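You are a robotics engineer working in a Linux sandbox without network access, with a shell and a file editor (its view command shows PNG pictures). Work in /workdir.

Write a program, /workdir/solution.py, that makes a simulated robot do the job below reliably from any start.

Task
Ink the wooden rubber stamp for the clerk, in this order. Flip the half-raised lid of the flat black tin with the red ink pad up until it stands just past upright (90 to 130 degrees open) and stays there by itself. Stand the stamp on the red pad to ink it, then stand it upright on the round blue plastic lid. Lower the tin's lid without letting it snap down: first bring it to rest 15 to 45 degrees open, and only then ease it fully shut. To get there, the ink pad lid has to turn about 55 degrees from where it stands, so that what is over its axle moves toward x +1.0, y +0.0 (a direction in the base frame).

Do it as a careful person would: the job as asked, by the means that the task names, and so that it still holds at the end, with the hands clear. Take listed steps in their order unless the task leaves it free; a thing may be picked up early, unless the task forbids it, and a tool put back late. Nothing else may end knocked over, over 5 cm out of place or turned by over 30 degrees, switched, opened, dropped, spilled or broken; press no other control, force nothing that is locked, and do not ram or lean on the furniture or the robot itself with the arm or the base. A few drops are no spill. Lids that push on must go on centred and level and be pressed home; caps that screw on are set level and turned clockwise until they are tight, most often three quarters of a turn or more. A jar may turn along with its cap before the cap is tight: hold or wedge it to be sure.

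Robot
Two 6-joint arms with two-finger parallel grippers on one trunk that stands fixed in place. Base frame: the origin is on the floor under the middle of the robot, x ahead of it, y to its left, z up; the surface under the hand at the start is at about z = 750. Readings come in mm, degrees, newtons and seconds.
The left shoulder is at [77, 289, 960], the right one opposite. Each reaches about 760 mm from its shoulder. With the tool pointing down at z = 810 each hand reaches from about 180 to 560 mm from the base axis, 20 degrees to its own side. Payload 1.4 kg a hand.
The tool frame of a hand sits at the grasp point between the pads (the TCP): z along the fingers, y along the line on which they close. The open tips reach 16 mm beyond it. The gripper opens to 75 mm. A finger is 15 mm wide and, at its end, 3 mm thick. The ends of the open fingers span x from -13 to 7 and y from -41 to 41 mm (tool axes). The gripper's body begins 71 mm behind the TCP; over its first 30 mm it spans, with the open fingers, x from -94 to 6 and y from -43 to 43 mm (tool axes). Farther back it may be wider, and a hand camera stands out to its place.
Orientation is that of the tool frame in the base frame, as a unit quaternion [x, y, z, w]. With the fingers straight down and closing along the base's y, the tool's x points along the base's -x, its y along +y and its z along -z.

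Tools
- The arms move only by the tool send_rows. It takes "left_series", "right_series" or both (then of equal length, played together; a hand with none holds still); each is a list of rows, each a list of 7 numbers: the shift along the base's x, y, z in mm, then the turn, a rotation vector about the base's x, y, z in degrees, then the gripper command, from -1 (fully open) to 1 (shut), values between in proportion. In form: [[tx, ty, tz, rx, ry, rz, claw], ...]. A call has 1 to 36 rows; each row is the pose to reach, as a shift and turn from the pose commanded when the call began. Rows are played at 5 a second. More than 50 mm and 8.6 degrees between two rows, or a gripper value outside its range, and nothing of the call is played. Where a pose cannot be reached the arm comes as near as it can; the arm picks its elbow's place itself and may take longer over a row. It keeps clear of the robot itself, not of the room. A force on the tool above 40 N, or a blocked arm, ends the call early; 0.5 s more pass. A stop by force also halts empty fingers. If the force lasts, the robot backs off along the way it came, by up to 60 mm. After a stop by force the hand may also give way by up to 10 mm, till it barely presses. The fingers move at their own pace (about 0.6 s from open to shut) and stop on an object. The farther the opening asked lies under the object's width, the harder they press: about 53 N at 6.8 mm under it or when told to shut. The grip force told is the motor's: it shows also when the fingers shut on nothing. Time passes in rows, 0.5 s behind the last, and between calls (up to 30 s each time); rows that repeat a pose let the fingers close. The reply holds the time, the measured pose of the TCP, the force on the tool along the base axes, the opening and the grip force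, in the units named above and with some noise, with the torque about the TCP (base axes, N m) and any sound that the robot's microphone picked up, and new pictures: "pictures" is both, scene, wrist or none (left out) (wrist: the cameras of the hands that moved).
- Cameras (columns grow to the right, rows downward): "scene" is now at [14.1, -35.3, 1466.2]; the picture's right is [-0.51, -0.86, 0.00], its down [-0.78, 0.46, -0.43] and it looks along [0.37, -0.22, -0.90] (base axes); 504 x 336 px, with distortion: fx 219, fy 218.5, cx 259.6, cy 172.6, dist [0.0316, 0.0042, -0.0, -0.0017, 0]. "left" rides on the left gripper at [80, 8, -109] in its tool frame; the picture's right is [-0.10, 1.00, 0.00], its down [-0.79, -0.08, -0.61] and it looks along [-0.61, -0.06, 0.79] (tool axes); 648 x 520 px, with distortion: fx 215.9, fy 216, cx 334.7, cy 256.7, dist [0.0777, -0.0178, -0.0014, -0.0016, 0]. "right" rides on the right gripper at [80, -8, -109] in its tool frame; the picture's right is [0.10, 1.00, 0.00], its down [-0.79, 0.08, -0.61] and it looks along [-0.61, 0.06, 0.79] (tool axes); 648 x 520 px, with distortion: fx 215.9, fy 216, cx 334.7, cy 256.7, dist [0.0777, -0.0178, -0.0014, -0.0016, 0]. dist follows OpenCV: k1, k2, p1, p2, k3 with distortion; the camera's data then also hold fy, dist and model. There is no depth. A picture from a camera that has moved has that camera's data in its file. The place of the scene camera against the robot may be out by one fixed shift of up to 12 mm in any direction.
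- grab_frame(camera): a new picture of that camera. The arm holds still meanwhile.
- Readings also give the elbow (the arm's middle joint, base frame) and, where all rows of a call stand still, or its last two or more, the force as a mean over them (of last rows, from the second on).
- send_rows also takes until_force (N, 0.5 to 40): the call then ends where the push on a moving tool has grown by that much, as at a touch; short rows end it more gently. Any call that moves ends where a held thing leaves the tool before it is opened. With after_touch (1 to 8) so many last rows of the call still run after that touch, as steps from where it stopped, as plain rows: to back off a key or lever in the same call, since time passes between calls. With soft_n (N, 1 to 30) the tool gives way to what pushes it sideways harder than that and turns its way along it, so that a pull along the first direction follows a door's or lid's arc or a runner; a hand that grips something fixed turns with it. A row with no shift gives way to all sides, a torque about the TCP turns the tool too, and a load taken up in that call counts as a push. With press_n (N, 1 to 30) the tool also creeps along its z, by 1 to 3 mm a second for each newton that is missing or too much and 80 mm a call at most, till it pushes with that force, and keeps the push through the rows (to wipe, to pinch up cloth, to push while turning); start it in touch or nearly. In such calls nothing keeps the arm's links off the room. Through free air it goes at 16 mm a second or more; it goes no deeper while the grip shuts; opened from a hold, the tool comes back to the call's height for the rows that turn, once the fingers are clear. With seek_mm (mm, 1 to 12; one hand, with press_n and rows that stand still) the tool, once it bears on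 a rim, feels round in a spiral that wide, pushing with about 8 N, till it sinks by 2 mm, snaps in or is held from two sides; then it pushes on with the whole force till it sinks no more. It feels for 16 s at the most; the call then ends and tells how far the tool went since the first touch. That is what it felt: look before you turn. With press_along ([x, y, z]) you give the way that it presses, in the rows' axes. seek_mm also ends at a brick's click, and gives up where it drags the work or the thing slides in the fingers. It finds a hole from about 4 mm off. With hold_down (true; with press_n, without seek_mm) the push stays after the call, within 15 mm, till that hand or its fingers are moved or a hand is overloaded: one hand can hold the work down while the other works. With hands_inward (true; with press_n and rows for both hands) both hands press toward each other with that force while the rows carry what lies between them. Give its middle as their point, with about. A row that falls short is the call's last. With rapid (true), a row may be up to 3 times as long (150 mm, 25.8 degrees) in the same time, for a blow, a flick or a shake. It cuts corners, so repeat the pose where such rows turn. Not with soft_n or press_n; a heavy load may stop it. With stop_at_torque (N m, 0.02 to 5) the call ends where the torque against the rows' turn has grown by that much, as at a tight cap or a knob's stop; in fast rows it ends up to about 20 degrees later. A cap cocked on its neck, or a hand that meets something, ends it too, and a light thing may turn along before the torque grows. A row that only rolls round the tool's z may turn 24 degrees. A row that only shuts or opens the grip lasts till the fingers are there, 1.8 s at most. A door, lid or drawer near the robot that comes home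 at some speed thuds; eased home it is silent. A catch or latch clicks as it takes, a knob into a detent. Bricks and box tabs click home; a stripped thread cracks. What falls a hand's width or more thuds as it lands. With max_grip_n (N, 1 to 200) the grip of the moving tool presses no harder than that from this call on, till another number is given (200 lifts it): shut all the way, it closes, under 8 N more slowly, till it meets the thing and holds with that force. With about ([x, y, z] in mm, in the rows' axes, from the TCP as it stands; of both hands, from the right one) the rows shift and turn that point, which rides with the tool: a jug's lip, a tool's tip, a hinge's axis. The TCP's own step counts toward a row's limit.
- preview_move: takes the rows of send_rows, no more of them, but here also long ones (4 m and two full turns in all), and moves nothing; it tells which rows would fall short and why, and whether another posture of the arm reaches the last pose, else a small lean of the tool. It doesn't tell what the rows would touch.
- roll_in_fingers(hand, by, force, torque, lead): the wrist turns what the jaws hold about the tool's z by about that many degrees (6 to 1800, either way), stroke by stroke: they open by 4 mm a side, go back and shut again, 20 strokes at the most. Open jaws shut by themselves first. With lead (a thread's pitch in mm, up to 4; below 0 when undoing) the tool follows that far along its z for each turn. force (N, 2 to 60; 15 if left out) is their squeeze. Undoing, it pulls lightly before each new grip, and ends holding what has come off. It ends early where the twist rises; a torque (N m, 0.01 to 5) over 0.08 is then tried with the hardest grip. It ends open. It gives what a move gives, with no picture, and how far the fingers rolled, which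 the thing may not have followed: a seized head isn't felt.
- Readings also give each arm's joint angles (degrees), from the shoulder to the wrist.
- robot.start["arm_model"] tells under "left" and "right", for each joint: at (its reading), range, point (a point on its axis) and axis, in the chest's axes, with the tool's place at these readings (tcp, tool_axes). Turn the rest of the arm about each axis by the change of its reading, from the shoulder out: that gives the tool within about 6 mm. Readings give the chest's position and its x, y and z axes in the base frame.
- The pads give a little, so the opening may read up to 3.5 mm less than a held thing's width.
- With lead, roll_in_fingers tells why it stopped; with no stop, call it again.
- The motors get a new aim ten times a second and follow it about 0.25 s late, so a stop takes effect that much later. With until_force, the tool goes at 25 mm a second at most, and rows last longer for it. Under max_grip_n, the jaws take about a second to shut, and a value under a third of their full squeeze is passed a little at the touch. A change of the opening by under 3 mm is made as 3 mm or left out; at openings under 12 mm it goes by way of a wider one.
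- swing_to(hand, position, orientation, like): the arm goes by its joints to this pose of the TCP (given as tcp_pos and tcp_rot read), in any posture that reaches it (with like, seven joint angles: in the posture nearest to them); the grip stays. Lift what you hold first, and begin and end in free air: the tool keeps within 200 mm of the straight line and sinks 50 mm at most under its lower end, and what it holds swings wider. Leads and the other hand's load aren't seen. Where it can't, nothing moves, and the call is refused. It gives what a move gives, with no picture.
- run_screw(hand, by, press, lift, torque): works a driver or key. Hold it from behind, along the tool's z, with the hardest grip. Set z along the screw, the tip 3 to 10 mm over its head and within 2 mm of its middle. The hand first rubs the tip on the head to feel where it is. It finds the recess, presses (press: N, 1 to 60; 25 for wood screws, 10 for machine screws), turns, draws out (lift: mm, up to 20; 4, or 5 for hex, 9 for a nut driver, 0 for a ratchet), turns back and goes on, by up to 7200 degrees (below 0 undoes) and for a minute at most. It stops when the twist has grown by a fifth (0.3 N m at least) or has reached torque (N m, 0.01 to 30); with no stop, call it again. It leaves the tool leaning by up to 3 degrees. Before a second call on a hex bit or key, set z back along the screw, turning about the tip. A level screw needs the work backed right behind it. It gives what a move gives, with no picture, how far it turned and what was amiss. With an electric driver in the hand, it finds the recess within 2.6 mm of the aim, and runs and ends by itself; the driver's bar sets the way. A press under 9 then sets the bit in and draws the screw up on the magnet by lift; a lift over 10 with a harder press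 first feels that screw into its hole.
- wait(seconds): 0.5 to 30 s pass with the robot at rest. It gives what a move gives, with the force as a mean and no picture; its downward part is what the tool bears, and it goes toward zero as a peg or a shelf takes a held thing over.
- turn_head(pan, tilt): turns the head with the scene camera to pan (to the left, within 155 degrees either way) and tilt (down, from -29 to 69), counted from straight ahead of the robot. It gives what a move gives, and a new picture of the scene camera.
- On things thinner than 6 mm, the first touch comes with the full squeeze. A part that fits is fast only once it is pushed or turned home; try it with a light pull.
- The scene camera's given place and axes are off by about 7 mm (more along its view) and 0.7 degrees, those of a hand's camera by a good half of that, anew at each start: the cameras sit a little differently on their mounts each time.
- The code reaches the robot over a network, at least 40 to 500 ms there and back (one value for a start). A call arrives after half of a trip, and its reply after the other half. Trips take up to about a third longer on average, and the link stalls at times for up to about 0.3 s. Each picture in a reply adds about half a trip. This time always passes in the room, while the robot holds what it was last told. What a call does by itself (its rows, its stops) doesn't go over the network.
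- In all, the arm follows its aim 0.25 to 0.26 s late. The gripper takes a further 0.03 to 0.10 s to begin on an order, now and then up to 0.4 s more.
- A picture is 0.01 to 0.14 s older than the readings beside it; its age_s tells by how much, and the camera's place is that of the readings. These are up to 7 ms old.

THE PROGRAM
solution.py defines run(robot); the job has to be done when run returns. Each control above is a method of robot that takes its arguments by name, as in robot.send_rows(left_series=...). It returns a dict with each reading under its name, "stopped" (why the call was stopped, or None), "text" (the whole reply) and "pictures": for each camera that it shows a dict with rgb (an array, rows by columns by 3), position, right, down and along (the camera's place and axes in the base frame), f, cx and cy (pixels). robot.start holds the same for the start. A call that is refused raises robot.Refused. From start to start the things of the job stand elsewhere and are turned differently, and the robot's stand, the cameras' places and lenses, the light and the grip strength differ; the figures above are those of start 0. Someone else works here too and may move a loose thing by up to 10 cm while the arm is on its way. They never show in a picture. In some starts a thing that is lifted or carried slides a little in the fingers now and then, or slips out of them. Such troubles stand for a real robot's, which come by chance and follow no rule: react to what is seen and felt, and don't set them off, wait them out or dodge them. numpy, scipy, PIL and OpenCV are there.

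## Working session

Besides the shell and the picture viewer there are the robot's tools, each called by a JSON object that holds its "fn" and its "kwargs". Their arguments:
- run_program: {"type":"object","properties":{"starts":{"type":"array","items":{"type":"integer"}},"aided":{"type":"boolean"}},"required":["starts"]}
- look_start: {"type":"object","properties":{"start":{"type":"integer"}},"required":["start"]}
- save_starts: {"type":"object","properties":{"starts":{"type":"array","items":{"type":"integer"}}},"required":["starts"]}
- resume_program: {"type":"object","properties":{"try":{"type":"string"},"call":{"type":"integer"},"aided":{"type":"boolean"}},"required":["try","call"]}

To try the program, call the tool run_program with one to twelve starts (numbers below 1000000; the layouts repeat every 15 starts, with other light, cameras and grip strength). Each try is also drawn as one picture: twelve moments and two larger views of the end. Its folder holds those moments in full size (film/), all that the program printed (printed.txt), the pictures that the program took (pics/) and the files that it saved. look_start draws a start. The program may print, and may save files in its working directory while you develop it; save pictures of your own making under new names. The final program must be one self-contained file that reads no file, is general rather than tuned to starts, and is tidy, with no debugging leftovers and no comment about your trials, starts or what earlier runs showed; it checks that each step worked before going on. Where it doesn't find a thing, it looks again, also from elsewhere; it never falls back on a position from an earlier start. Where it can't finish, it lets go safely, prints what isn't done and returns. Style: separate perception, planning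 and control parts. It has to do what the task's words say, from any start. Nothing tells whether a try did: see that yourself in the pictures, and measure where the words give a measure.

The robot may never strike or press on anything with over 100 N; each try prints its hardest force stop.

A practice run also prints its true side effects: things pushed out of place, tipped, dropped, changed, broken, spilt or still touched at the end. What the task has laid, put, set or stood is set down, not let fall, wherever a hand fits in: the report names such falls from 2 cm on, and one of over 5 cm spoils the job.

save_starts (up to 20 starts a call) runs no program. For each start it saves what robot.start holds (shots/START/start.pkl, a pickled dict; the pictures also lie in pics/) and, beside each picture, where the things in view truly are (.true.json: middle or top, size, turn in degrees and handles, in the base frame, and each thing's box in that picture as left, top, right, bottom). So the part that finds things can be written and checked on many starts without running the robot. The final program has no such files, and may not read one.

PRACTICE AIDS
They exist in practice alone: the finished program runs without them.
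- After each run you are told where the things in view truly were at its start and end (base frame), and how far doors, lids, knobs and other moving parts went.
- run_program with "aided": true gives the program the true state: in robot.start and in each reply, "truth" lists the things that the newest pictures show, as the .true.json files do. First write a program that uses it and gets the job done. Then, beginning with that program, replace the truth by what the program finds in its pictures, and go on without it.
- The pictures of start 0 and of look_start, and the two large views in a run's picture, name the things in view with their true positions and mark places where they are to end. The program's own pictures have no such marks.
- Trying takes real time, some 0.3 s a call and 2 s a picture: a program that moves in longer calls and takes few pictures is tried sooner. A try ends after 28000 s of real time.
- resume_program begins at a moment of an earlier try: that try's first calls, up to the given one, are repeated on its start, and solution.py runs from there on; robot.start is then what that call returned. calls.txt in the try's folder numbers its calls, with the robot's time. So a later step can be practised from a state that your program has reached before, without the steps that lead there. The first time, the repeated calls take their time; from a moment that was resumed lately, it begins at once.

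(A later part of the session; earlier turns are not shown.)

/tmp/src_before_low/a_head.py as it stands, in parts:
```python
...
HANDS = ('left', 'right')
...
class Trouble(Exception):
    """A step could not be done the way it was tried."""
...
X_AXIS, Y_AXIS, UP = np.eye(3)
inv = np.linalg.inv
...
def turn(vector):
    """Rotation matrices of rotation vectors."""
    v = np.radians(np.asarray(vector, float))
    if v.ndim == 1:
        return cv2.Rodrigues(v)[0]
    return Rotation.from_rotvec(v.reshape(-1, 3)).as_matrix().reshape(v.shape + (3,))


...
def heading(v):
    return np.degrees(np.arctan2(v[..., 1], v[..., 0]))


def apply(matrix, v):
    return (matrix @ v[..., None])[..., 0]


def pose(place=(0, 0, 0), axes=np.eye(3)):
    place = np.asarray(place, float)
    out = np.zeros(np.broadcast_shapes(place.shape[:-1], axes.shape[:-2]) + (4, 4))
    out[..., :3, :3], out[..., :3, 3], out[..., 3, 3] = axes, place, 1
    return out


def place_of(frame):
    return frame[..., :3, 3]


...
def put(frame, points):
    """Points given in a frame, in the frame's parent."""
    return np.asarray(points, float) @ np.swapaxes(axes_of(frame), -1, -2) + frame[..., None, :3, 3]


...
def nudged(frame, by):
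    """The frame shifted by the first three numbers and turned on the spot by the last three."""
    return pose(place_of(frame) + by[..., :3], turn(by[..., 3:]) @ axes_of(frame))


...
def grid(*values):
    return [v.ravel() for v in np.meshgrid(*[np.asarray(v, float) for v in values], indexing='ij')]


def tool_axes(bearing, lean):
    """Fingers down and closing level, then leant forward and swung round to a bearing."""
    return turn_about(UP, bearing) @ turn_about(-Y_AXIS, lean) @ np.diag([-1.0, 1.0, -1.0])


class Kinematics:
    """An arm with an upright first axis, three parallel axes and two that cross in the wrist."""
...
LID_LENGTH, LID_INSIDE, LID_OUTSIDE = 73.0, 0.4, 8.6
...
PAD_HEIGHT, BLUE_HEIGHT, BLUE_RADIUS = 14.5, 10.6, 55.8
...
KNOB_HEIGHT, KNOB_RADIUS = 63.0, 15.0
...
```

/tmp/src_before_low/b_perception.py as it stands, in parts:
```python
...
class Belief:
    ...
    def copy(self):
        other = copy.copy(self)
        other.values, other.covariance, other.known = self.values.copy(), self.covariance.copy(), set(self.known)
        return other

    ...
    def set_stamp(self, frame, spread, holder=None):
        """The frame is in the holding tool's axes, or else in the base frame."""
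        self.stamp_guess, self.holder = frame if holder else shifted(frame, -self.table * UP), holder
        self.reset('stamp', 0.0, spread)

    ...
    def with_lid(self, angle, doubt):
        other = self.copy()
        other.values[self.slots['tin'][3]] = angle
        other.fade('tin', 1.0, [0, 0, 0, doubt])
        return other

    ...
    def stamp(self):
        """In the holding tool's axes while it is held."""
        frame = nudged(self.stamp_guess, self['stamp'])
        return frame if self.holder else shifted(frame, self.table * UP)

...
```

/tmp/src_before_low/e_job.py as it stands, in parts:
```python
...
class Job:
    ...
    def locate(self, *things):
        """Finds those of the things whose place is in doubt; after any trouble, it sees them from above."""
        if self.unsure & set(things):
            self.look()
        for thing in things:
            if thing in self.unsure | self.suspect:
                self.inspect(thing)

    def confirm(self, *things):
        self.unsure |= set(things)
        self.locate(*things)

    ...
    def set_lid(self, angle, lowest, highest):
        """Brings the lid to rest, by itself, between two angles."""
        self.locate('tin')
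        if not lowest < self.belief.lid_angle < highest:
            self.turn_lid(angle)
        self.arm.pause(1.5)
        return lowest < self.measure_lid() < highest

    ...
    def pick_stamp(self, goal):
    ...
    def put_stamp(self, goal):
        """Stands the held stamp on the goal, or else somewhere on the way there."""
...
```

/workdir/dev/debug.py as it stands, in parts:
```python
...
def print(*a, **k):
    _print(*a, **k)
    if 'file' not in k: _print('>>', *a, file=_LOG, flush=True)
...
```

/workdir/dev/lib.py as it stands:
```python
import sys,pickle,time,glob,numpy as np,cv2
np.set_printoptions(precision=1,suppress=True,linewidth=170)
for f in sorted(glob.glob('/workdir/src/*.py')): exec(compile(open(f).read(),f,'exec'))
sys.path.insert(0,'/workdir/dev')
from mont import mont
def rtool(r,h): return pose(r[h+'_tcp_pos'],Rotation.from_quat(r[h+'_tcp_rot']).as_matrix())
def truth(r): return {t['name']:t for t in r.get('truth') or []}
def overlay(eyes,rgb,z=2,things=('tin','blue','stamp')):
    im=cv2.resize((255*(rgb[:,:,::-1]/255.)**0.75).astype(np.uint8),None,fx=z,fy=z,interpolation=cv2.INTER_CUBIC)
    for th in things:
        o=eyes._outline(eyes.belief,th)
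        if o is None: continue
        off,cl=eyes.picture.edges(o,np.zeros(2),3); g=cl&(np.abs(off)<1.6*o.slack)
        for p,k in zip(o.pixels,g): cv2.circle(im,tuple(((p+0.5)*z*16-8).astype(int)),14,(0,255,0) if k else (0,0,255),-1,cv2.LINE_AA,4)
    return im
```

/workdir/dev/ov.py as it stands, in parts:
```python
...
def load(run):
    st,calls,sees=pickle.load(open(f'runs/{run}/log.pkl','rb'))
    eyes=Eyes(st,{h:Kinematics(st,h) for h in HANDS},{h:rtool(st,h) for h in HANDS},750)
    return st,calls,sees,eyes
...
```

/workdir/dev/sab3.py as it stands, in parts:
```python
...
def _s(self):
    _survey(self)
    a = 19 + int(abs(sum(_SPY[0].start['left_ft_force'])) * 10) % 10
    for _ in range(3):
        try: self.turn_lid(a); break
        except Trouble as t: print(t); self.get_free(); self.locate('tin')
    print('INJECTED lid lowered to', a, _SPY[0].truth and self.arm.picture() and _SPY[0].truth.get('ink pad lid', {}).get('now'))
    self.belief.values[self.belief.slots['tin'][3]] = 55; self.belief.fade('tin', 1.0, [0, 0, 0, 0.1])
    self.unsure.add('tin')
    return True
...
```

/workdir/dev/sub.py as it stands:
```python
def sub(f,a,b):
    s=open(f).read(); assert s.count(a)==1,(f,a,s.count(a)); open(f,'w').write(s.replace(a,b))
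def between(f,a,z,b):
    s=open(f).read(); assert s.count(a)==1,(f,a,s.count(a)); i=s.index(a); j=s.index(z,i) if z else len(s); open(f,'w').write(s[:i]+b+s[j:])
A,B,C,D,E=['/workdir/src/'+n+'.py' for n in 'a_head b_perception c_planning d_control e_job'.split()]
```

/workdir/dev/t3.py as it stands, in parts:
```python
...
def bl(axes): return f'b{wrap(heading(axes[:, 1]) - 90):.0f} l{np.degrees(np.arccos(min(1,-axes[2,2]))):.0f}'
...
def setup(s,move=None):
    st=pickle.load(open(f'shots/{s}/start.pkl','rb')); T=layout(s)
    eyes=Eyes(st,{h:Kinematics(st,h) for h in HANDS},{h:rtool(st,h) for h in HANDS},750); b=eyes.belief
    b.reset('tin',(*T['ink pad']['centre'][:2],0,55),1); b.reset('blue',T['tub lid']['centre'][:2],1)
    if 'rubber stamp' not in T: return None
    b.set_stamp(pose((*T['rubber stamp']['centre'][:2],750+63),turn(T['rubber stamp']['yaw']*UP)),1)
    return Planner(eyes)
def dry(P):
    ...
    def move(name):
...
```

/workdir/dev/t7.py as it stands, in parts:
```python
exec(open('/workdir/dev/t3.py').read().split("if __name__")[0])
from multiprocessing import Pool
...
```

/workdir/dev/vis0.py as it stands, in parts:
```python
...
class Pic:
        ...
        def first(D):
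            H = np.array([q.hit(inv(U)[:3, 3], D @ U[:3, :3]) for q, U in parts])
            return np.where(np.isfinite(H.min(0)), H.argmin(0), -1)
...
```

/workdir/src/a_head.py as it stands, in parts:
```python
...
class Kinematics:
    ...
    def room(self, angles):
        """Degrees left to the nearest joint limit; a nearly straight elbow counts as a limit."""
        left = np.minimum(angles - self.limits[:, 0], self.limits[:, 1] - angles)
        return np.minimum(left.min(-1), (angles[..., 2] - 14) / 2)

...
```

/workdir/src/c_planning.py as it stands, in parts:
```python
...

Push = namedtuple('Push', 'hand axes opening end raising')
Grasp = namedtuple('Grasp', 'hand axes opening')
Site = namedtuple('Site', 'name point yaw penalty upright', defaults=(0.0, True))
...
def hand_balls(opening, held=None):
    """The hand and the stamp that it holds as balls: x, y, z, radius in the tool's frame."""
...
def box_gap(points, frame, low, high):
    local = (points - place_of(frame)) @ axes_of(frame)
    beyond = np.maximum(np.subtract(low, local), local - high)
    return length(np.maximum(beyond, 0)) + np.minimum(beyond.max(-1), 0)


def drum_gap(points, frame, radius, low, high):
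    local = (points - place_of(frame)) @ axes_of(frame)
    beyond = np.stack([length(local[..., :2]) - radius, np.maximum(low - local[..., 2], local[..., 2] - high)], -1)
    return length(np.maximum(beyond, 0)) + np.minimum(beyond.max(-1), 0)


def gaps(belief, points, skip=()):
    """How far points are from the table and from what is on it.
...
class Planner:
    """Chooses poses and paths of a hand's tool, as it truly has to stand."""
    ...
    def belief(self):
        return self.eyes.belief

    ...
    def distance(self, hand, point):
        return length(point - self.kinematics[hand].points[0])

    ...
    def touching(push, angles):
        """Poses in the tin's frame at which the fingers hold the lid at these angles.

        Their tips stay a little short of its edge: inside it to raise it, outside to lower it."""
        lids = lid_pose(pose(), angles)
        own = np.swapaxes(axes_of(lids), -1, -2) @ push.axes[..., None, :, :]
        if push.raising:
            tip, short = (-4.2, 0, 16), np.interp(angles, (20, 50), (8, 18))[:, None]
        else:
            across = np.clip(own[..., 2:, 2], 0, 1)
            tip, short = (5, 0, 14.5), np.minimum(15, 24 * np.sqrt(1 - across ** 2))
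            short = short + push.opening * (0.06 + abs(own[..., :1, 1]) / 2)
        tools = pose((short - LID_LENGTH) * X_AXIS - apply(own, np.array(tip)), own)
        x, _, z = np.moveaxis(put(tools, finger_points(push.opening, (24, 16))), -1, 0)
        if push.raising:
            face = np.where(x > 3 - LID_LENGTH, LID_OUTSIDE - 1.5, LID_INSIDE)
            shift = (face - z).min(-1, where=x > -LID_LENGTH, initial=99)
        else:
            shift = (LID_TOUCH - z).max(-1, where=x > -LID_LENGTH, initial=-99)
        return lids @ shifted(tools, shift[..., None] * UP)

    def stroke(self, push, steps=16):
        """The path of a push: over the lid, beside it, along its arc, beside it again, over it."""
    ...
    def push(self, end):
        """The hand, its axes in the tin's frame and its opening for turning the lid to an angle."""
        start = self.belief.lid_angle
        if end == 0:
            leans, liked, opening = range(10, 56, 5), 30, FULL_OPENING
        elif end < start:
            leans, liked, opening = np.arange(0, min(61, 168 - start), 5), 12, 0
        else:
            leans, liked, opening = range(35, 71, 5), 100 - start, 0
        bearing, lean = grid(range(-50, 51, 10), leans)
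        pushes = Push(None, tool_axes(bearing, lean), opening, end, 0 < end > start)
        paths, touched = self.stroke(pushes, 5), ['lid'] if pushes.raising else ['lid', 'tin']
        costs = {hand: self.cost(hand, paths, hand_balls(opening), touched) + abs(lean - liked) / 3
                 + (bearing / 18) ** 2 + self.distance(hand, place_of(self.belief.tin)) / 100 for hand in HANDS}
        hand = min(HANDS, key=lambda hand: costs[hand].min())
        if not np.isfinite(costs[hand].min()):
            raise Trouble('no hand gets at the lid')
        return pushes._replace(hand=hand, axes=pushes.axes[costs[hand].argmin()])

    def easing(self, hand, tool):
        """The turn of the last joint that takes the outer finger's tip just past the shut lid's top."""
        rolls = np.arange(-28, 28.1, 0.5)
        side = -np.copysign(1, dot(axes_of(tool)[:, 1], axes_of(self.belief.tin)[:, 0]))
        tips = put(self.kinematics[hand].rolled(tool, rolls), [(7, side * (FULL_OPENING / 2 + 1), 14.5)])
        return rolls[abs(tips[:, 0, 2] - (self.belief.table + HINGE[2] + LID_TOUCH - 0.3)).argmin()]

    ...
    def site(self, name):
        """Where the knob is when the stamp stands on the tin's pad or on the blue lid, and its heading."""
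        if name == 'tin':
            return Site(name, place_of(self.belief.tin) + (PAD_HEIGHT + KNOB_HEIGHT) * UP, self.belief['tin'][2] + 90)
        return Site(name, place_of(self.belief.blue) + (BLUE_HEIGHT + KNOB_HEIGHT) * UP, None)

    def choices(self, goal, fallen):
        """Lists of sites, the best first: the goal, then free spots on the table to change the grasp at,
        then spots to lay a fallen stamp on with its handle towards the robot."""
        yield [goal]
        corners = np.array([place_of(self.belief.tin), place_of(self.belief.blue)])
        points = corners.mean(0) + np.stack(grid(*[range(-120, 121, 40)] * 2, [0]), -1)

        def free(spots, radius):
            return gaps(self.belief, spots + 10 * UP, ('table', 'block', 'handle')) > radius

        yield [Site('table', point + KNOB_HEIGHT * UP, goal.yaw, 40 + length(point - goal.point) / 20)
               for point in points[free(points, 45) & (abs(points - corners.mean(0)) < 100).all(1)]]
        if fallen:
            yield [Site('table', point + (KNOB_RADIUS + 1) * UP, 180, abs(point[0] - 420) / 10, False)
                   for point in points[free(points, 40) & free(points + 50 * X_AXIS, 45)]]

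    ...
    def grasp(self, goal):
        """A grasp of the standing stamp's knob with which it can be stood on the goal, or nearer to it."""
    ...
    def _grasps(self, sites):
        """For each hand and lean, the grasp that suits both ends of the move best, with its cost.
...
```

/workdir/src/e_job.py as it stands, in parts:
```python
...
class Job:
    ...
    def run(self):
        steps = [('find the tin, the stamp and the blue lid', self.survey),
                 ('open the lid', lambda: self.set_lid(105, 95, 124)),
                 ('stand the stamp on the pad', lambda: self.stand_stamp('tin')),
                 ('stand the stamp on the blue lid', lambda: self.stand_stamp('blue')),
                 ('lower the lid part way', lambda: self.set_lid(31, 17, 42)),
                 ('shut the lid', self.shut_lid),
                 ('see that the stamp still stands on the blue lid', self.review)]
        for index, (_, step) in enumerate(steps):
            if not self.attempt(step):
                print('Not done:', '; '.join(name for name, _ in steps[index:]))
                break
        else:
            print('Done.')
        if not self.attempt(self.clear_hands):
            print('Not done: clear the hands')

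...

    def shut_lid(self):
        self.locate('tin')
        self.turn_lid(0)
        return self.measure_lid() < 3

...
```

```bash
cd /workdir; cp dev/final_candidate_2.py solution.py; cat dev/t3.py; nproc; grep -n "room\|limits\[2" src/*.py
```

```text
exec(open('/workdir/dev/lib.py').read())
import json
def bl(axes): return f'b{wrap(heading(axes[:, 1]) - 90):.0f} l{np.degrees(np.arccos(min(1,-axes[2,2]))):.0f}'
def layout(s):
    T={}
    for f in glob.glob(f'shots/{s}/pics/*.true.json'):
        for t in json.load(open(f))['things']: T[t['name']]=t
    return T
def setup(s,move=None):
    st=pickle.load(open(f'shots/{s}/start.pkl','rb')); T=layout(s)
    eyes=Eyes(st,{h:Kinematics(st,h) for h in HANDS},{h:rtool(st,h) for h in HANDS},750); b=eyes.belief
    b.reset('tin',(*T['ink pad']['centre'][:2],0,55),1); b.reset('blue',T['tub lid']['centre'][:2],1)
    if 'rubber stamp' not in T: return None
    b.set_stamp(pose((*T['rubber stamp']['centre'][:2],750+63),turn(T['rubber stamp']['yaw']*UP)),1)
    return Planner(eyes)
def dry(P):
    b=P.belief; out=[]
    def push(a):
        p=P.push(a); path=P.stroke(p)
        out.append(f'lid{a} {p.hand[0]} {bl(p.axes)} r{P.room(p.hand,path).min():.0f} g{P.gap(path,hand_balls(p.opening),("lid","tin")).min():.0f}'); b.values[b.slots['tin'][3]]=a
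    def move(name):
        for k in range(4):
            g=P.grasp(P.site(name)); t=P.gripping(g); gp=P.gap(P.approach(t),hand_balls(g.opening),['handle']).min(); r=P.room(g.hand,t)
            b.take_hold(g.hand,t); t=P.hovering(t,b.stamp)
            d=P.delivery(g.hand,t,b.stamp,P.site(name)); path=d.path; ax=axes_of(path[-1]); e=P.placing(d.site,ax,b.stamp)
            s=e@b.stamp; tw=wrap(heading(s[:3,0])-b['tin'][2]-90,180)
            out.append(f'{d.site.name} {g.hand[0]} {bl(g.axes)} o{g.opening} r{r:.0f} g{gp:.0f} -> {bl(ax)} tw{tw:.0f} r{P.room(g.hand,path).min():.0f} g{P.gap(path[5:-5],hand_balls(30,b.stamp),("table","tin","blue")).min():.0f} z{place_of(path)[:,2].max()-place_of(t)[2]:.0f}')
            b.set_stamp(s,1)
            if d.site.name==name and (name=='blue' or abs(tw)<40): return
        raise Trouble('loop')
    try: push(105); move('tin'); move('blue'); push(30); push(0)
    except Trouble as e: out.append('TROUBLE '+str(e))
    return out
if __name__=='__main__':
  for s in range(15):
    P=setup(s)
    if P is None: print(s,'no stamp'); continue
    t0=time.time(); b=P.belief; print(s,b['tin'][:2],place_of(b.stamp)[:2],round(heading(b.stamp[:3,0])),' | '.join(dry(P)),f'{time.time()-t0:.1f}s')
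2
src/a_head.py:189:    def room(self, angles):
src/c_planning.py:89:    def room(self, hand, tools):
src/c_planning.py:90:        return self.kinematics[hand].room(self.kinematics[hand].inverse(self.eyes.read_tool(hand, tools)))
src/c_planning.py:99:        room = self.room(hand, paths).min(-1)
src/c_planning.py:100:        gap = np.zeros(room.shape)
src/c_planning.py:101:        reached = room > self.LEAST_ROOM
src/c_planning.py:105:        cost = np.where(fine, 60 / np.clip(room, 1, 25) + 120 / np.clip(gap, 1, 30), np.inf)
src/c_planning.py:128:        reached = self.room(hand, tools) > 1
src/c_planning.py:135:        limits[2, 0] = 20
```

```bash
cd /workdir; cat > dev/t9.py <<'EOF'
src=open('/workdir/dev/t3.py').read().split("if __name__")[0]; exec(src)
lo,div,thing,N=float(sys.argv[1]),float(sys.argv[2]),sys.argv[3],int(sys.argv[4])
def room(self,angles):
    left=np.minimum(angles-self.limits[:,0],self.limits[:,1]-angles)
    return np.minimum(left.min(-1),(angles[...,2]-lo)/div)
Kinematics.room=room
rng=np.random.default_rng(1); bad=0; extra=0; n=0
base={s:setup(s) for s in range(15)}
for k in range(N):
    s=k%15; P=copy.copy(base[s]); P.eyes=copy.copy(P.eyes); b=P.eyes.belief=base[s].belief.copy()
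    if thing!='none':
      for _ in range(200):
        c=base[s].belief.copy(); d=turn(rng.uniform(0,360)*UP)@X_AXIS*rng.uniform(50,100); yaw=rng.uniform(-10,10)
        if thing=='tin': c.values[c.slots['tin'][:3]]+=(*d[:2],yaw)
        if thing=='stamp': c.set_stamp(nudged(c.stamp,np.r_[d,0,0,3*yaw]),1)
        if thing=='blue': c.values[c.slots['blue']]+=d[:2]
        sole=put(c.stamp,np.stack(grid((-32,0,32),(-13,13),[-60]),-1)); 
        ok=box_gap(sole,c.tin,(-37,-55,0),(60,55,14)).min()>8 and drum_gap(sole,c.blue,56,0,11).min()>8 and box_gap(place_of(c.blue)[None]+5*UP,c.tin,(-37,-55,0),(38,55,14)).min()>62
        if ok: break
      b=P.eyes.belief=c
    head=f"{k} {s} tin {b['tin'][:3]} stamp {place_of(b.stamp)[:2]} {heading(b.stamp[:3,0]):.0f}"
    out=dry(P); n+=1
    if 'TROUBLE' in out[-1]: bad+=1; print(head,len(out),out[-1],flush=True)
    elif thing=='none': print(head,' | '.join(out),flush=True)
    extra+=len(out)>5
print(lo,div,thing,'bad',bad,'extra moves',extra,'of',n)
EOF
export OMP_NUM_THREADS=1 OPENBLAS_NUM_THREADS=1
(timeout 550 python dev/t9.py 25 1.5 none 15 > /tmp/a.txt; timeout 400 python dev/t9.py 25 1.5 tin 60 >> /tmp/a.txt) & (timeout 550 python dev/t9.py 14 2 none 15 > /tmp/b.txt; timeout 400 python dev/t9.py 14 2 tin 60 >> /tmp/b.txt); wait; cat /tmp/a.txt; tail -n +15 /tmp/b.txt
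```

```text
0 0 tin [420.  50.   0.] stamp [ 574. -168.] -83 lid105 l b0 l45 r49 g45 | tin r b20 l25 o56 r30 g26 -> b15 l25 tw2 r28 g29 z0 | blue r b30 l20 o56 r31 g26 -> b30 l20 tw2 r29 g28 z0 | lid30 l b0 l20 r21 g50 | lid0 l b0 l30 r49 g22
1 1 tin [420. 150.   0.] stamp [516. -66.] 51 lid105 l b0 l45 r31 g45 | tin l b-40 l35 o56 r26 g26 -> b-5 l35 tw-4 r24 g27 z0 | blue l b-20 l20 o56 r57 g26 -> b-50 l20 tw-34 r42 g47 z0 | lid30 l b0 l15 r29 g51 | lid0 l b0 l30 r48 g22
2 2 tin [470. 150.   0.] stamp [644. -21.] 98 lid105 l b0 l45 r41 g45 | tin r b30 l50 o56 r24 g26 -> b20 l50 tw-2 r23 g28 z0 | blue l b-20 l20 o56 r48 g26 -> b-45 l20 tw-27 r34 g28 z0 | lid30 l b0 l20 r19 g50 | lid0 l b0 l30 r52 g22
3 3 tin [420. 100.   0.] stamp [460. -16.] 158 lid105 l b0 l45 r39 g45 | tin l b-10 l20 o56 r28 g28 -> b-75 l20 tw3 r26 g29 z0 | blue l b-20 l20 o56 r53 g26 -> b-55 l20 tw-32 r32 g27 z0 | lid30 l b0 l15 r22 g51 | lid0 l b0 l30 r55 g22
4 4 tin [520.  50.   0.] stamp [ 625. -200.] -24 lid105 l b0 l45 r39 g45 | tin r b-30 l45 o56 r31 g30 -> b80 l45 tw-4 r27 g27 z0 | blue r b30 l35 o56 r28 g26 -> b20 l35 tw-14 r26 g27 z0 | lid30 l b-10 l40 r19 g42 | lid0 l b0 l30 r30 g22
5 5 tin [520. 150.   0.] stamp [611.  83.] 110 lid105 l b0 l45 r50 g45 | tin l b-10 l35 o56 r23 g7 -> b-20 l35 tw10 r13 g17 z0 | blue l b-20 l20 o56 r36 g26 -> b-40 l20 tw-10 r23 g23 z0 | lid30 l b0 l30 r16 g50 | lid0 l b0 l30 r42 g22
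6 6 tin [470. 100.   0.] stamp [586. -43.] -138 lid105 l b0 l45 r49 g45 | tin r b10 l35 o56 r25 g28 -> b55 l35 tw-3 r22 g27 z0 | blue l b-20 l25 o56 r48 g26 -> b-50 l25 tw-33 r30 g27 z0 | lid30 l b0 l25 r20 g50 | lid0 l b0 l30 r47 g22
7 7 tin [470.  50.   0.] stamp [ 599. -131.] 155 lid105 l b0 l45 r49 g45 | tin r b-30 l45 o56 r30 g30 -> b85 l45 tw0 r28 g29 z0 | blue r b30 l25 o56 r26 g26 -> b25 l25 tw-5 r25 g29 z0 | lid30 l b-10 l30 r20 g45 | lid0 l b0 l30 r41 g22
8 8 tin [420. 100.   0.] stamp [522. -55.] 35 lid105 l b0 l45 r39 g45 | tin l b-40 l35 o56 r27 g26 -> b15 l35 tw-0 r25 g29 z0 | blue l b-20 l20 o56 r53 g26 -> b-55 l20 tw-35 r32 g29 z0 | lid30 l b0 l15 r22 g51 | lid0 l b0 l30 r55 g22
9 9 tin [470. 150.   0.] stamp [562.  66.] -101 lid105 l b0 l45 r41 g45 | tin l b-30 l25 o56 r22 g22 -> b-20 l25 tw-1 r19 g18 z0 | blue l b-20 l20 o56 r48 g26 -> b-45 l20 tw-26 r34 g28 z0 | lid30 l b0 l20 r19 g50 | lid0 l b0 l30 r52 g22
10 10 tin [420. 100.   0.] stamp [553. -89.] -113 lid105 l b0 l45 r39 g45 | tin r b20 l25 o56 r28 g26 -> b40 l25 tw-3 r25 g27 z0 | blue l b-20 l20 o56 r53 g26 -> b-55 l20 tw-38 r32 g48 z0 | lid30 l b0 l15 r22 g51 | lid0 l b0 l30 r55 g22
11 11 tin [520.  50.   0.] stamp [643. -62.] -43 lid105 l b0 l45 r39 g45 | tin r b30 l50 o56 r30 g26 -> b-15 l50 tw2 r24 g28 z0 | blue r b30 l35 o56 r27 g26 -> b20 l35 tw-8 r26 g28 z0 | lid30 l b-10 l40 r19 g42 | lid0 l b0 l30 r30 g22
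12 12 tin [470.  50.   0.] stamp [ 564. -101.] -119 lid105 l b0 l45 r49 g45 | tin r b10 l25 o56 r26 g26 -> b40 l25 tw1 r24 g29 z0 | blue r b30 l25 o56 r26 g26 -> b25 l25 tw-4 r25 g28 z0 | lid30 l b-10 l30 r21 g45 | lid0 l b0 l30 r41 g22
13 13 tin [470. 150.   0.] stamp [610.  62.] -160 lid105 l b0 l45 r41 g45 | tin l b0 l35 o56 r17 g27 -> b60 l35 tw-10 r13 g30 z0 | blue l b-20 l20 o56 r48 g26 -> b-45 l20 tw-35 r34 g44 z0 | lid30 l b0 l20 r19 g50 | lid0 l b0 l30 r52 g22
14 14 tin [520. 150.   0.] stamp [673.   4.] -83 lid105 l b0 l45 r50 g45 | tin r b30 l55 o56 r16 g24 -> b25 l55 tw2 r15 g29 z0 | blue l b-20 l20 o56 r36 g26 -> b-40 l20 tw-18 r23 g28 z0 | lid30 l b0 l30 r16 g50 | lid0 l b0 l30 r42 g22
25.0 1.5 none bad 0 extra moves 0 of 15
25.0 1.5 tin bad 0 extra moves 0 of 60
14 14 tin [520. 150.   0.] stamp [673.   4.] -83 lid105 l b0 l45 r43 g45 | tin r b30 l55 o56 r18 g24 -> b25 l55 tw2 r17 g29 z0 | blue l b-20 l20 o56 r33 g26 -> b-40 l20 tw-18 r22 g28 z0 | lid30 l b0 l30 r18 g50 | lid0 l b0 l30 r37 g22
14.0 2.0 none bad 0 extra moves 0 of 15
14.0 2.0 tin bad 0 extra moves 0 of 60
```

```bash
cd /workdir; python - <<'EOF'
s=open('dev/t9.py').read()
s=s.replace("    head=f","    for h in HANDS: b.values[b.slots[h,'arm']]=rng.normal(size=12)*np.r_[[2.2]*6,[4]*3,[0.5]*3]\n    head=f").replace("elif thing=='none': print(head,' | '.join(out),flush=True)","")
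open('dev/t9.py','w').write(s)
EOF
export OMP_NUM_THREADS=1 OPENBLAS_NUM_THREADS=1
(for t in none tin stamp; do timeout 185 python dev/t9.py 25 1.5 $t 60; done > /tmp/a.txt) & (for t in none tin stamp; do timeout 185 python dev/t9.py 14 2 $t 60; done > /tmp/b.txt); wait; cat /tmp/a.txt; echo; cat /tmp/b.txt
```

```text
5 5 tin [524.6  70.3   8.4] stamp [611.  83.] 110 2 TROUBLE no hand gets at the stamp
34 4 tin [595.1 -15.9   9.1] stamp [ 625. -200.] -24 4 TROUBLE no hand gets at the lid

5 5 tin [524.6  70.3   8.4] stamp [611.  83.] 110 2 TROUBLE no hand gets at the stamp
34 4 tin [595.1 -15.9   9.1] stamp [ 625. -200.] -24 4 TROUBLE no hand gets at the lid
```

```bash
cd /workdir; python - <<'EOF'
exec(open('dev/sub.py').read())
sub(A,"(angles[..., 2] - 14) / 2)","(angles[..., 2] - 25) / 1.5)")
sub(C,"limits[2, 0] = 20","limits[2, 0] = 33")
sub(C,"reached = self.room(hand, tools) > 1","reached = self.room(hand, tools) > self.LEAST_ROOM")
s=open('dev/t9.py').read()
s=s.replace("rng=np.random.default_rng(1)","rng=np.random.default_rng(int(sys.argv[5]))").replace("    out=dry(P); n+=1","    B0=b.copy(); out=dry(P); n+=1\n    if 'TROUBLE' in out[-1]: pickle.dump((s,B0.__dict__),open(f'/tmp/bad_{thing}_{sys.argv[5]}_{k}.pkl','wb'))")
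s=s.replace("box_gap(sole,c.tin,(-37,-55,0),(60,55,14)).min()>8","box_gap(sole,c.tin,(-37,-55,0),(38,55,14)).min()>12")
open('dev/t9.py','w').write(s)
EOF
grep -n "25) / 1.5\|limits\[2, 0\]\|> self.LEAST_ROOM" src/*.py
export OMP_NUM_THREADS=1 OPENBLAS_NUM_THREADS=1
(nohup python dev/t9.py 25 1.5 tin 300 1 > /tmp/a.txt 2>&1 &) ; (nohup python dev/t9.py 25 1.5 tin 300 2 > /tmp/b.txt 2>&1 &)
python - <<'EOF'
import glob,pickle,os,numpy as np
seen=set()
for f in sorted(glob.glob('runs/*/log.pkl')):
    try: L=pickle.load(open(f,'rb'))
    except Exception: continue
    if not isinstance(L[0],dict) or not L[0].get('truth'): continue
    last={t['name']:t for t in L[0]['truth']}
    for i,(n,kw,r) in enumerate(L[1]):
        T={t['name']:t for t in r.get('truth') or []}
        for k in ('ink pad','tub lid'):
            if k in T and k in last and np.linalg.norm(np.subtract(T[k]['centre'],last[k]['centre']))>35:
                st=(T.get('rubber stamp') or last.get('rubber stamp') or {})
                print(f[5:-8],k,i,last[k]['centre'][:2],'->',T[k]['centre'][:2],T[k].get('yaw'),'stamp',st.get('centre'),st.get('yaw'))
        last.update(T)
EOF
```

```text
src/a_head.py:192:        return np.minimum(left.min(-1), (angles[..., 2] - 25) / 1.5)
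src/c_planning.py:101:        reached = room > self.LEAST_ROOM
src/c_planning.py:128:        reached = self.room(hand, tools) > self.LEAST_ROOM
src/c_planning.py:135:        limits[2, 0] = 33
008_start5 ink pad 10 [520.0, 150.0] -> [583.0, 213.0] -98.0 stamp [611.0, 83.0, 789.0] 110.0
009_start2 ink pad 11 [470.0, 150.0] -> [503.0, 202.0] -94.0 stamp [644.0, -21.0, 789.0] 98.0
009_start5 ink pad 9 [520.0, 150.0] -> [542.0, 212.0] -96.0 stamp [611.0, 83.0, 789.0] 110.0
016_start18 ink pad 9 [420.0, 100.0] -> [484.0, 106.0] -85.0 stamp [460.0, -16.0, 789.0] 158.0
016_start22 ink pad 9 [470.0, 50.0] -> [493.0, 3.0] -87.0 stamp [599.0, -131.0, 789.0] 155.0
017_start20 tub lid 50 [450.0, -50.0] -> [528.0, -97.0] -59.0 stamp [423.0, -17.0, 764.0] 84.0
017_start7 ink pad 10 [470.0, 50.0] -> [536.0, -25.0] -80.0 stamp [599.0, -131.0, 789.0] 155.0
020_start38 ink pad 26 [421.0, 100.0] -> [413.0, 147.0] -63.0 stamp [479.0, 86.0, 820.0] 89.0
020_start39 ink pad 27 [470.0, 150.0] -> [465.0, 205.0] -55.0 stamp [524.0, 156.0, 825.0] -92.0
025_start49 ink pad 14 [520.0, 50.0] -> [477.0, -3.0] -81.0 stamp [625.0, -200.0, 789.0] -24.0
```

```bash
sleep 570; cat /tmp/a.txt /tmp/b.txt
```

```text
5 5 tin [524.6  70.3   8.4] stamp [611.  83.] 110 2 TROUBLE no hand gets at the stamp
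34 4 tin [595.1 -15.9   9.1] stamp [ 625. -200.] -24 4 TROUBLE no hand gets at the lid
26 11 tin [581.3  25.6  -6.9] stamp [643. -62.] -43 2 TROUBLE no hand gets at the stamp
65 5 tin [515.5  79.2  -7.8] stamp [611.  83.] 110 2 TROUBLE no hand gets at the stamp
87 12 tin [504.6 -15.4   5.1] stamp [ 564. -101.] -119 2 TROUBLE no hand gets at the stamp
```

```bash
sleep 570; cat /tmp/a.txt /tmp/b.txt
```

```text
5 5 tin [524.6  70.3   8.4] stamp [611.  83.] 110 2 TROUBLE no hand gets at the stamp
34 4 tin [595.1 -15.9   9.1] stamp [ 625. -200.] -24 4 TROUBLE no hand gets at the lid
191 11 tin [610.   41.6   4.3] stamp [643. -62.] -43 4 TROUBLE no hand gets at the lid
219 9 tin [487.3  67.3  -8.5] stamp [562.  66.] -101 2 TROUBLE no hand gets at the stamp
26 11 tin [581.3  25.6  -6.9] stamp [643. -62.] -43 2 TROUBLE no hand gets at the stamp
65 5 tin [515.5  79.2  -7.8] stamp [611.  83.] 110 2 TROUBLE no hand gets at the stamp
87 12 tin [504.6 -15.4   5.1] stamp [ 564. -101.] -119 2 TROUBLE no hand gets at the stamp
185 5 tin [536.3  86.3   6.6] stamp [611.  83.] 110 2 TROUBLE no hand gets at the stamp
```

```bash
cd /workdir; cat /tmp/a.txt /tmp/b.txt | tail -12; pkill -f dev/t9.py; python - <<'EOF'
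exec(open('dev/sub.py').read())
sub(C,"Push = namedtuple('Push', 'hand axes opening end raising')","Push = namedtuple('Push', 'hand axes opening end raising aside')")
sub(C,"tools = pose((short - LID_LENGTH) * X_AXIS - apply(own, np.array(tip)), own)","tools = pose((short - LID_LENGTH) * X_AXIS + push.aside * Y_AXIS - apply(own, np.array(tip)), own)")
s=open(C).read()
a=s.index("        pushes = Push(None,"); b=s.index("    def easing(")
s=s[:a]+'''        for asides in [[0]] if opening else [[0], [-35, 35]]:
            options = []
            for aside in asides:
                pushes = Push(None, tool_axes(bearing, lean), opening, end, 0 < end > start, aside)
                paths, touched = self.stroke(pushes, 5), ['lid'] if pushes.raising else ['lid', 'tin']
                for hand in HANDS:
                    cost = self.cost(hand, paths, hand_balls(opening), touched) + abs(lean - liked) / 3
                    cost += (bearing / 18) ** 2 + self.distance(hand, place_of(self.belief.tin)) / 100
                    options.append((cost.min(), pushes._replace(hand=hand, axes=pushes.axes[cost.argmin()])))
            cost, push = min(options, key=lambda option: option[0])
            if np.isfinite(cost):
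                return push
        raise Trouble('no hand gets at the lid')

    def lid_bars_stamp(self, angle):
        """Whether the lid, opened to this angle, would keep both hands from the stamp."""
        eyes = copy.copy(self.eyes)
        eyes.belief = self.belief.with_lid(angle, 0)
        try:
            Planner(eyes).grasp(self.site('tin'))
        except Trouble:
            return True
        return gaps(eyes.belief, place_of(self.belief.stamp), ('table', 'block', 'handle')) < KNOB_RADIUS + 5

'''+s[b:]
open(C,'w').write(s)
sub(C,'''"""The hand, its axes in the tin's frame and its opening for turning the lid to an angle."""''','''"""How to turn the lid to an angle: at its middle or, if that is out of reach, nearer to one end."""''')
sub(C,'''        """Where the knob is when the stamp stands on the tin's pad or on the blue lid, and its heading."""
        if name == 'tin':
            return Site(name, place_of(self.belief.tin) + (PAD_HEIGHT + KNOB_HEIGHT) * UP, self.belief['tin'][2] + 90)
        return Site(name, place_of(self.belief.blue) + (BLUE_HEIGHT + KNOB_HEIGHT) * UP, None)
''','''        """Where the knob is when the stamp stands on the blue lid or on the tin's pad, and its heading.

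        'aside' stands for any spot beside the tin from which the stamp can go on to the pad."""
        if name == 'blue':
            return Site(name, place_of(self.belief.blue) + (BLUE_HEIGHT + KNOB_HEIGHT) * UP, None)
        return Site(name, place_of(self.belief.tin) + (PAD_HEIGHT + KNOB_HEIGHT) * UP, self.belief['tin'][2] + 90)
''')
sub(C,'''        yield [goal]
        corners = np.array([place_of(self.belief.tin), place_of(self.belief.blue)])
        points = corners.mean(0) + np.stack(grid(*[range(-120, 121, 40)] * 2, [0]), -1)
''','''        middle = (place_of(self.belief.tin) + place_of(self.belief.blue)) / 2
        points = middle + np.stack(grid(*[range(-120, 121, 40)] * 2, [0]), -1)
        if goal.name == 'aside':
            handy = abs(put(inv(self.belief.tin), points)[:, 1]) > 110
        else:
            handy = (abs(points - middle) < 100).all(1)
            yield [goal]
''')
sub(C,"points[free(points, 45) & (abs(points - corners.mean(0)) < 100).all(1)]]","points[free(points, 45) & handy]]")
sub(E,"('open the lid', lambda: self.set_lid(105, 95, 124)),","('open the lid', self.open_lid),")
sub(E,'''    def shut_lid(self):''','''    def open_lid(self):
        """A stamp that stands close behind the lid is stood aside first."""
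        if not self.belief.holder:
            self.locate('tin', 'stamp')
            if not self.plan.lid_bars_stamp(110):
                return self.set_lid(105, 95, 124)
            self.pick_stamp('aside')
        self.put_stamp('aside')
        self.confirm('stamp')
        return False

    def shut_lid(self):''')
s=open('dev/t3.py').read()
s=s.replace("            if d.site.name==name and","            if name=='aside': return\n            if d.site.name==name and").replace("    try: push(105); move","    try:\n      for _ in range(3):\n        if not P.lid_bars_stamp(110): break\n        out.append('BARS'); move('aside')\n      push(105); move")
s=s.replace("{bl(p.axes)} r","{bl(p.axes)} a{p.aside} r")
open('dev/t3.py','w').write(s)
EOF
cat > dev/t10.py <<'EOF'
src=open('/workdir/dev/t3.py').read().split("if __name__")[0]; exec(src)
for f in sorted(glob.glob('/tmp/bad_*.pkl')):
    s,d=pickle.load(open(f,'rb')); P=setup(s); P.belief.__dict__.update(d); b=P.belief; t0=time.time()
    print(f[5:],s,b['tin'][:3],place_of(b.stamp)[:2],' | '.join(dry(P)),f'{time.time()-t0:.1f}s',flush=True)
EOF
export OMP_NUM_THREADS=1 OPENBLAS_NUM_THREADS=1; timeout 500 python dev/t10.py & timeout 500 python dev/t3.py | grep -c BARS; wait
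```

```text
5 5 tin [524.6  70.3   8.4] stamp [611.  83.] 110 2 TROUBLE no hand gets at the stamp
34 4 tin [595.1 -15.9   9.1] stamp [ 625. -200.] -24 4 TROUBLE no hand gets at the lid
191 11 tin [610.   41.6   4.3] stamp [643. -62.] -43 4 TROUBLE no hand gets at the lid
219 9 tin [487.3  67.3  -8.5] stamp [562.  66.] -101 2 TROUBLE no hand gets at the stamp
279 9 tin [495.   91.8  -6.3] stamp [562.  66.] -101 2 TROUBLE no hand gets at the stamp
26 11 tin [581.3  25.6  -6.9] stamp [643. -62.] -43 2 TROUBLE no hand gets at the stamp
65 5 tin [515.5  79.2  -7.8] stamp [611.  83.] 110 2 TROUBLE no hand gets at the stamp
87 12 tin [504.6 -15.4   5.1] stamp [ 564. -101.] -119 2 TROUBLE no hand gets at the stamp
185 5 tin [536.3  86.3   6.6] stamp [611.  83.] 110 2 TROUBLE no hand gets at the stamp
260 5 tin [527.2  58.2   1.4] stamp [611.  83.] 110 2 TROUBLE no hand gets at the stamp
bad_tin_1_191.pkl 11 [610.   41.6   4.3] [643. -62.] lid105 l b-10 l50 a0 r21 g34 | tin r b50 l55 o56 r31 g23 -> b10 l55 tw3 r26 g27 z0 | blue l b-20 l45 o56 r31 g26 -> b-50 l45 tw-27 r30 g27 z0 | lid30 l b0 l60 a35 r12 g15 | lid0 l b-10 l45 a0 r23 g22 6.2s
bad_tin_1_219.pkl 9 [487.3  67.3  -8.5] [562.  66.] BARS | TROUBLE no hand gets at the stamp 0.6s
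bad_tin_1_279.pkl 9 [495.   91.8  -6.3] [562.  66.] BARS | TROUBLE no hand gets at the stamp 0.5s
bad_tin_1_34.pkl 4 [595.1 -15.9   9.1] [ 625. -200.] lid105 r b10 l50 a0 r21 g30 | tin r b20 l55 o56 r49 g23 -> b-20 l55 tw17 r17 g34 z0 | blue r b30 l45 o56 r29 g26 -> b20 l45 tw7 r28 g20 z0 | lid30 r b0 l60 a-35 r6 g9 | lid0 r b0 l45 a0 r23 g22 6.2s
bad_tin_1_5.pkl 5 [524.6  70.3   8.4] [611.  83.] BARS | table l b10 l50 o56 r31 g11 -> b-10 l50 tw-8 r18 g19 z0 | lid105 l b0 l45 a0 r37 g45 | tin r b20 l45 o56 r27 g21 -> b30 l45 tw2 r26 g26 z0 | blue l b-30 l25 o56 r29 g25 -> b-40 l25 tw-8 r27 g28 z0 | lid30 l b-10 l40 a0 r15 g48 | lid0 l b0 l30 a0 r26 g22 9.1s
bad_tin_2_185.pkl 5 [536.3  86.3   6.6] [611.  83.] BARS | table l b0 l45 o56 r38 g23 -> b-15 l45 tw-2 r24 g16 z0 | lid105 l b0 l45 a0 r43 g45 | tin r b30 l45 o56 r31 g25 -> b30 l45 tw-2 r29 g25 z0 | blue l b-20 l20 o56 r31 g26 -> b-40 l20 tw-22 r29 g28 z0 | lid30 l b-10 l35 a0 r20 g46 | lid0 l b0 l30 a0 r35 g22 8.3s
bad_tin_2_26.pkl 11 [581.3  25.6  -6.9] [643. -62.] BARS | table r b30 l45 o56 r16 g18 -> b-20 l45 tw4 r14 g31 z0 | lid105 l b-10 l45 a0 r21 g44 | tin r b20 l50 o56 r50 g25 -> b15 l50 tw-1 r26 g28 z0 | blue l b-30 l40 o56 r29 g24 -> b-50 l40 tw-21 r24 g28 z0 | lid30 l b-10 l55 a0 r7 g27 | lid0 l b0 l40 a0 r22 g22 8.6s
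bad_tin_2_260.pkl 5 [527.2  58.2   1.4] [611.  83.] BARS | table l b-20 l40 o56 r30 g11 -> b-50 l40 tw-11 r20 g22 z85 | lid105 l b0 l45 a0 r38 g45 | tin l b-40 l25 o56 r32 g26 -> b-25 l25 tw4 r29 g27 z0 | blue l b-30 l25 o56 r30 g26 -> b-40 l25 tw-6 r29 g27 z0 | lid30 l b-10 l40 a0 r18 g50 | lid0 l b0 l30 a0 r29 g22 9.7s
bad_tin_2_65.pkl 5 [515.5  79.2  -7.8] [611.  83.] BARS | table r b50 l55 o56 r11 g10 -> b5 l55 tw-17 r10 g16 z0 | lid105 l b0 l45 a0 r44 g45 | tin r b20 l40 o56 r37 g26 -> b35 l40 tw-2 r24 g35 z0 | blue l b-30 l25 o56 r34 g26 -> b-40 l25 tw-12 r27 g27 z0 | lid30 l b0 l40 a0 r19 g50 | lid0 l b0 l30 a0 r34 g22 8.4s
0
bad_tin_2_87.pkl 12 [504.6 -15.4   5.1] [ 564. -101.] BARS | table r b-10 l30 o56 r27 g26 -> b20 l30 tw-4 r25 g19 z0 | lid105 r b0 l45 a0 r37 g45 | tin r b20 l30 o56 r31 g20 -> b25 l30 tw1 r29 g34 z0 | blue r b30 l25 o56 r28 g26 -> b25 l25 tw-4 r27 g28 z0 | lid30 r b10 l40 a0 r15 g50 | lid0 r b0 l30 a0 r27 g22 43.5s
```

```bash
cd /workdir; cat > /tmp/q5.py <<'EOF'
src=open('/workdir/dev/t3.py').read().split("if __name__")[0]; exec(src)
for f in ['/tmp/bad_tin_1_219.pkl','/tmp/bad_tin_1_279.pkl','/tmp/bad_tin_2_87.pkl']:
    s,d=pickle.load(open(f,'rb')); P=setup(s); P.belief.__dict__.update(d); b=P.belief
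    print(b['tin'],b['blue'],place_of(b.stamp))
    t0=time.time(); print(P.lid_bars_stamp(110),time.time()-t0)
    for sites in P.choices(P.site('aside'),False):
        print([tuple(int(v) for v in x.point[:2]) for x in sites]); t0=time.time()
        g=list(P._grasps(sites)); print([(round(c),x.hand[0],bl(x.axes)) for c,x in g],time.time()-t0)
    middle=(place_of(b.tin)+place_of(b.blue))/2; pts=middle+np.stack(grid(*[range(-120,121,40)]*2,[0]),-1)
    print(gaps(b,pts+10*UP,('table','block','handle')).reshape(7,7).round())
EOF
timeout 500 python /tmp/q5.py
```

```text
[487.3  67.3  -8.5  55. ] [400. -50.] [562.  66. 813.]
True 0.27676892280578613
[]
[] 0.13598179817199707
[[ 42.  23.  23.  40.  69. 102.  76.]
 [ 16.  -1.  -1.  13.  49.  88.  76.]
 [  6.  -1.  -1.   3.  43.  49.  55.]
 [ 20.  -1.  -1.   9.   3.   9.  15.]
 [ 20.  31.  30.   4.  -4.  -4.   5.]
 [  0.  35.  38.   6.   1.  -4.  11.]
 [-20.  15.  49.  41.  35.  29.  29.]]
[495.   91.8  -6.3  55. ] [400. -50.] [562.  66. 813.]
True 0.27463674545288086
[]
[] 0.13313984870910645
[[ 32.  17.  23.  46.  77. 112.  82.]
 [  3.  -1.  -1.  22.  60.  91.  82.]
 [ -1.  -1.  -1.  15.  47.  51.  55.]
 [ 13.  -1.   1.  21.   7.  11.  16.]
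 [ 29.  32.  37.  16.  -4.  -4.  -4.]
 [  9.  43.  52.  12.  -2.  -4.  -3.]
 [-11.  23.  58.  37.  32.  28.  24.]]
[504.6 -15.4   5.1  55. ] [ 400. -150.] [ 564. -101.  813.]
True 30.269574642181396
[(492, -202), (532, -162), (572, -162), (572, -122)]
[(94, 'l', 'b-30 l45'), (81, 'l', 'b-20 l50'), (84, 'l', 'b-20 l55'), (108, 'l', 'b-30 l60'), (69, 'r', 'b-10 l20'), (65, 'r', 'b-10 l25'), (64, 'r', 'b-10 l30'), (65, 'r', 'b-10 l35'), (66, 'r', 'b-10 l40'), (67, 'r', 'b-20 l45'), (70, 'r', 'b-20 l50'), (76, 'r', 'b-20 l55'), (95, 'r', 'b-20 l60')] 0.7271697521209717
[[ 30.  13.  17.  40.  71. 106.  69.]
 [  4.  -1.  -1.  17.  55.  94.  69.]
 [ -1.  -1.  -1.  13.  52.  54.  51.]
 [ 18.  -1.   3.  22.  18.  14.  11.]
 [ 50.  37.  40.  11.  -4.  -4.  -1.]
 [ 43.  77.  54.  15.  -4.  -4.  -4.]
 [ 23.  57.  60.  26.  22.  25.  29.]]
```

```bash
cd /workdir; python - <<'EOF'
exec(open('dev/sub.py').read())
sub(C,"gaps(self.belief, spots + 10 * UP, ('table', 'block', 'handle')) > radius","gaps(self.belief, spots + 10 * UP, ('table', 'block', 'handle', 'clutter')) > radius")
EOF
export OMP_NUM_THREADS=1 OPENBLAS_NUM_THREADS=1; timeout 500 python dev/t10.py | cut -c1-260; ls dev/sab*; cat dev/sab1.py | head -60
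```

```text
bad_tin_1_191.pkl 11 [610.   41.6   4.3] [643. -62.] lid105 l b-10 l50 a0 r21 g34 | tin r b50 l55 o56 r31 g23 -> b10 l55 tw3 r26 g27 z0 | blue l b-20 l45 o56 r31 g26 -> b-50 l45 tw-27 r30 g27 z0 | lid30 l b0 l60 a35 r12 g15 | lid0 l b-10 l45 a0 r23 g22 4.9s
bad_tin_1_219.pkl 9 [487.3  67.3  -8.5] [562.  66.] BARS | table l b-30 l40 o56 r38 g17 -> b-40 l40 tw-13 r25 g4 z0 | lid105 l b0 l45 a0 r47 g45 | tin l b-30 l40 o56 r27 g26 -> b-20 l40 tw-3 r25 g48 z0 | blue l b-30 l20 o56 r33 g26 -> b-45 l20 tw-18 r31 g27 z0
bad_tin_1_279.pkl 9 [495.   91.8  -6.3] [562.  66.] BARS | table l b-30 l35 o56 r34 g22 -> b-35 l35 tw-10 r19 g12 z0 | lid105 l b0 l45 a0 r49 g45 | tin l b-30 l40 o56 r28 g26 -> b-20 l40 tw0 r26 g28 z0 | blue l b-30 l20 o56 r35 g26 -> b-45 l20 tw-15 r30 g28 z0
bad_tin_1_34.pkl 4 [595.1 -15.9   9.1] [ 625. -200.] lid105 r b10 l50 a0 r21 g30 | tin r b20 l55 o56 r49 g23 -> b-20 l55 tw17 r17 g34 z0 | blue r b30 l45 o56 r29 g26 -> b20 l45 tw7 r28 g20 z0 | lid30 r b0 l60 a-35 r6 g9 | lid0 r b0 l45 a0 r23 g22 4.8s
bad_tin_1_5.pkl 5 [524.6  70.3   8.4] [611.  83.] BARS | table l b10 l50 o56 r31 g11 -> b-10 l50 tw-8 r18 g19 z0 | lid105 l b0 l45 a0 r37 g45 | tin r b20 l45 o56 r27 g21 -> b30 l45 tw2 r26 g26 z0 | blue l b-30 l25 o56 r29 g25 -> b-40 l25 tw-8 r27 g28 z0 | lid3
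bad_tin_2_185.pkl 5 [536.3  86.3   6.6] [611.  83.] BARS | table l b0 l45 o56 r38 g23 -> b-15 l45 tw-2 r24 g16 z0 | lid105 l b0 l45 a0 r43 g45 | tin r b30 l45 o56 r31 g25 -> b30 l45 tw-2 r29 g25 z0 | blue l b-20 l20 o56 r31 g26 -> b-40 l20 tw-22 r29 g28 z0 | l
bad_tin_2_26.pkl 11 [581.3  25.6  -6.9] [643. -62.] BARS | table r b30 l45 o56 r16 g18 -> b-20 l45 tw4 r14 g31 z0 | lid105 l b-10 l45 a0 r21 g44 | tin r b20 l50 o56 r50 g25 -> b15 l50 tw-1 r26 g28 z0 | blue l b-30 l40 o56 r29 g24 -> b-50 l40 tw-21 r24 g28 z0 |
bad_tin_2_260.pkl 5 [527.2  58.2   1.4] [611.  83.] BARS | table l b-10 l40 o56 r30 g13 -> b-40 l40 tw-11 r19 g21 z85 | lid105 l b0 l45 a0 r38 g45 | tin l b-40 l25 o56 r32 g26 -> b-25 l25 tw4 r29 g27 z0 | blue l b-30 l25 o56 r30 g26 -> b-40 l25 tw-6 r29 g27 z0
bad_tin_2_65.pkl 5 [515.5  79.2  -7.8] [611.  83.] BARS | table r b50 l55 o56 r11 g10 -> b5 l55 tw-17 r10 g16 z0 | lid105 l b0 l45 a0 r44 g45 | tin r b20 l40 o56 r37 g26 -> b35 l40 tw-2 r24 g35 z0 | blue l b-30 l25 o56 r34 g26 -> b-40 l25 tw-12 r27 g27 z0 | li
bad_tin_2_87.pkl 12 [504.6 -15.4   5.1] [ 564. -101.] BARS | table r b-10 l30 o56 r27 g26 -> b20 l30 tw-4 r25 g19 z0 | lid105 r b0 l45 a0 r37 g45 | tin r b20 l30 o56 r31 g20 -> b25 l30 tw1 r29 g34 z0 | blue r b30 l25 o56 r28 g26 -> b25 l25 tw-4 r27 g28 z0 | li
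dev/sab.py
dev/sab2.py
dev/sab3.py
dev/sab4.pycat: dev/sab1.py: No such file or directory
```

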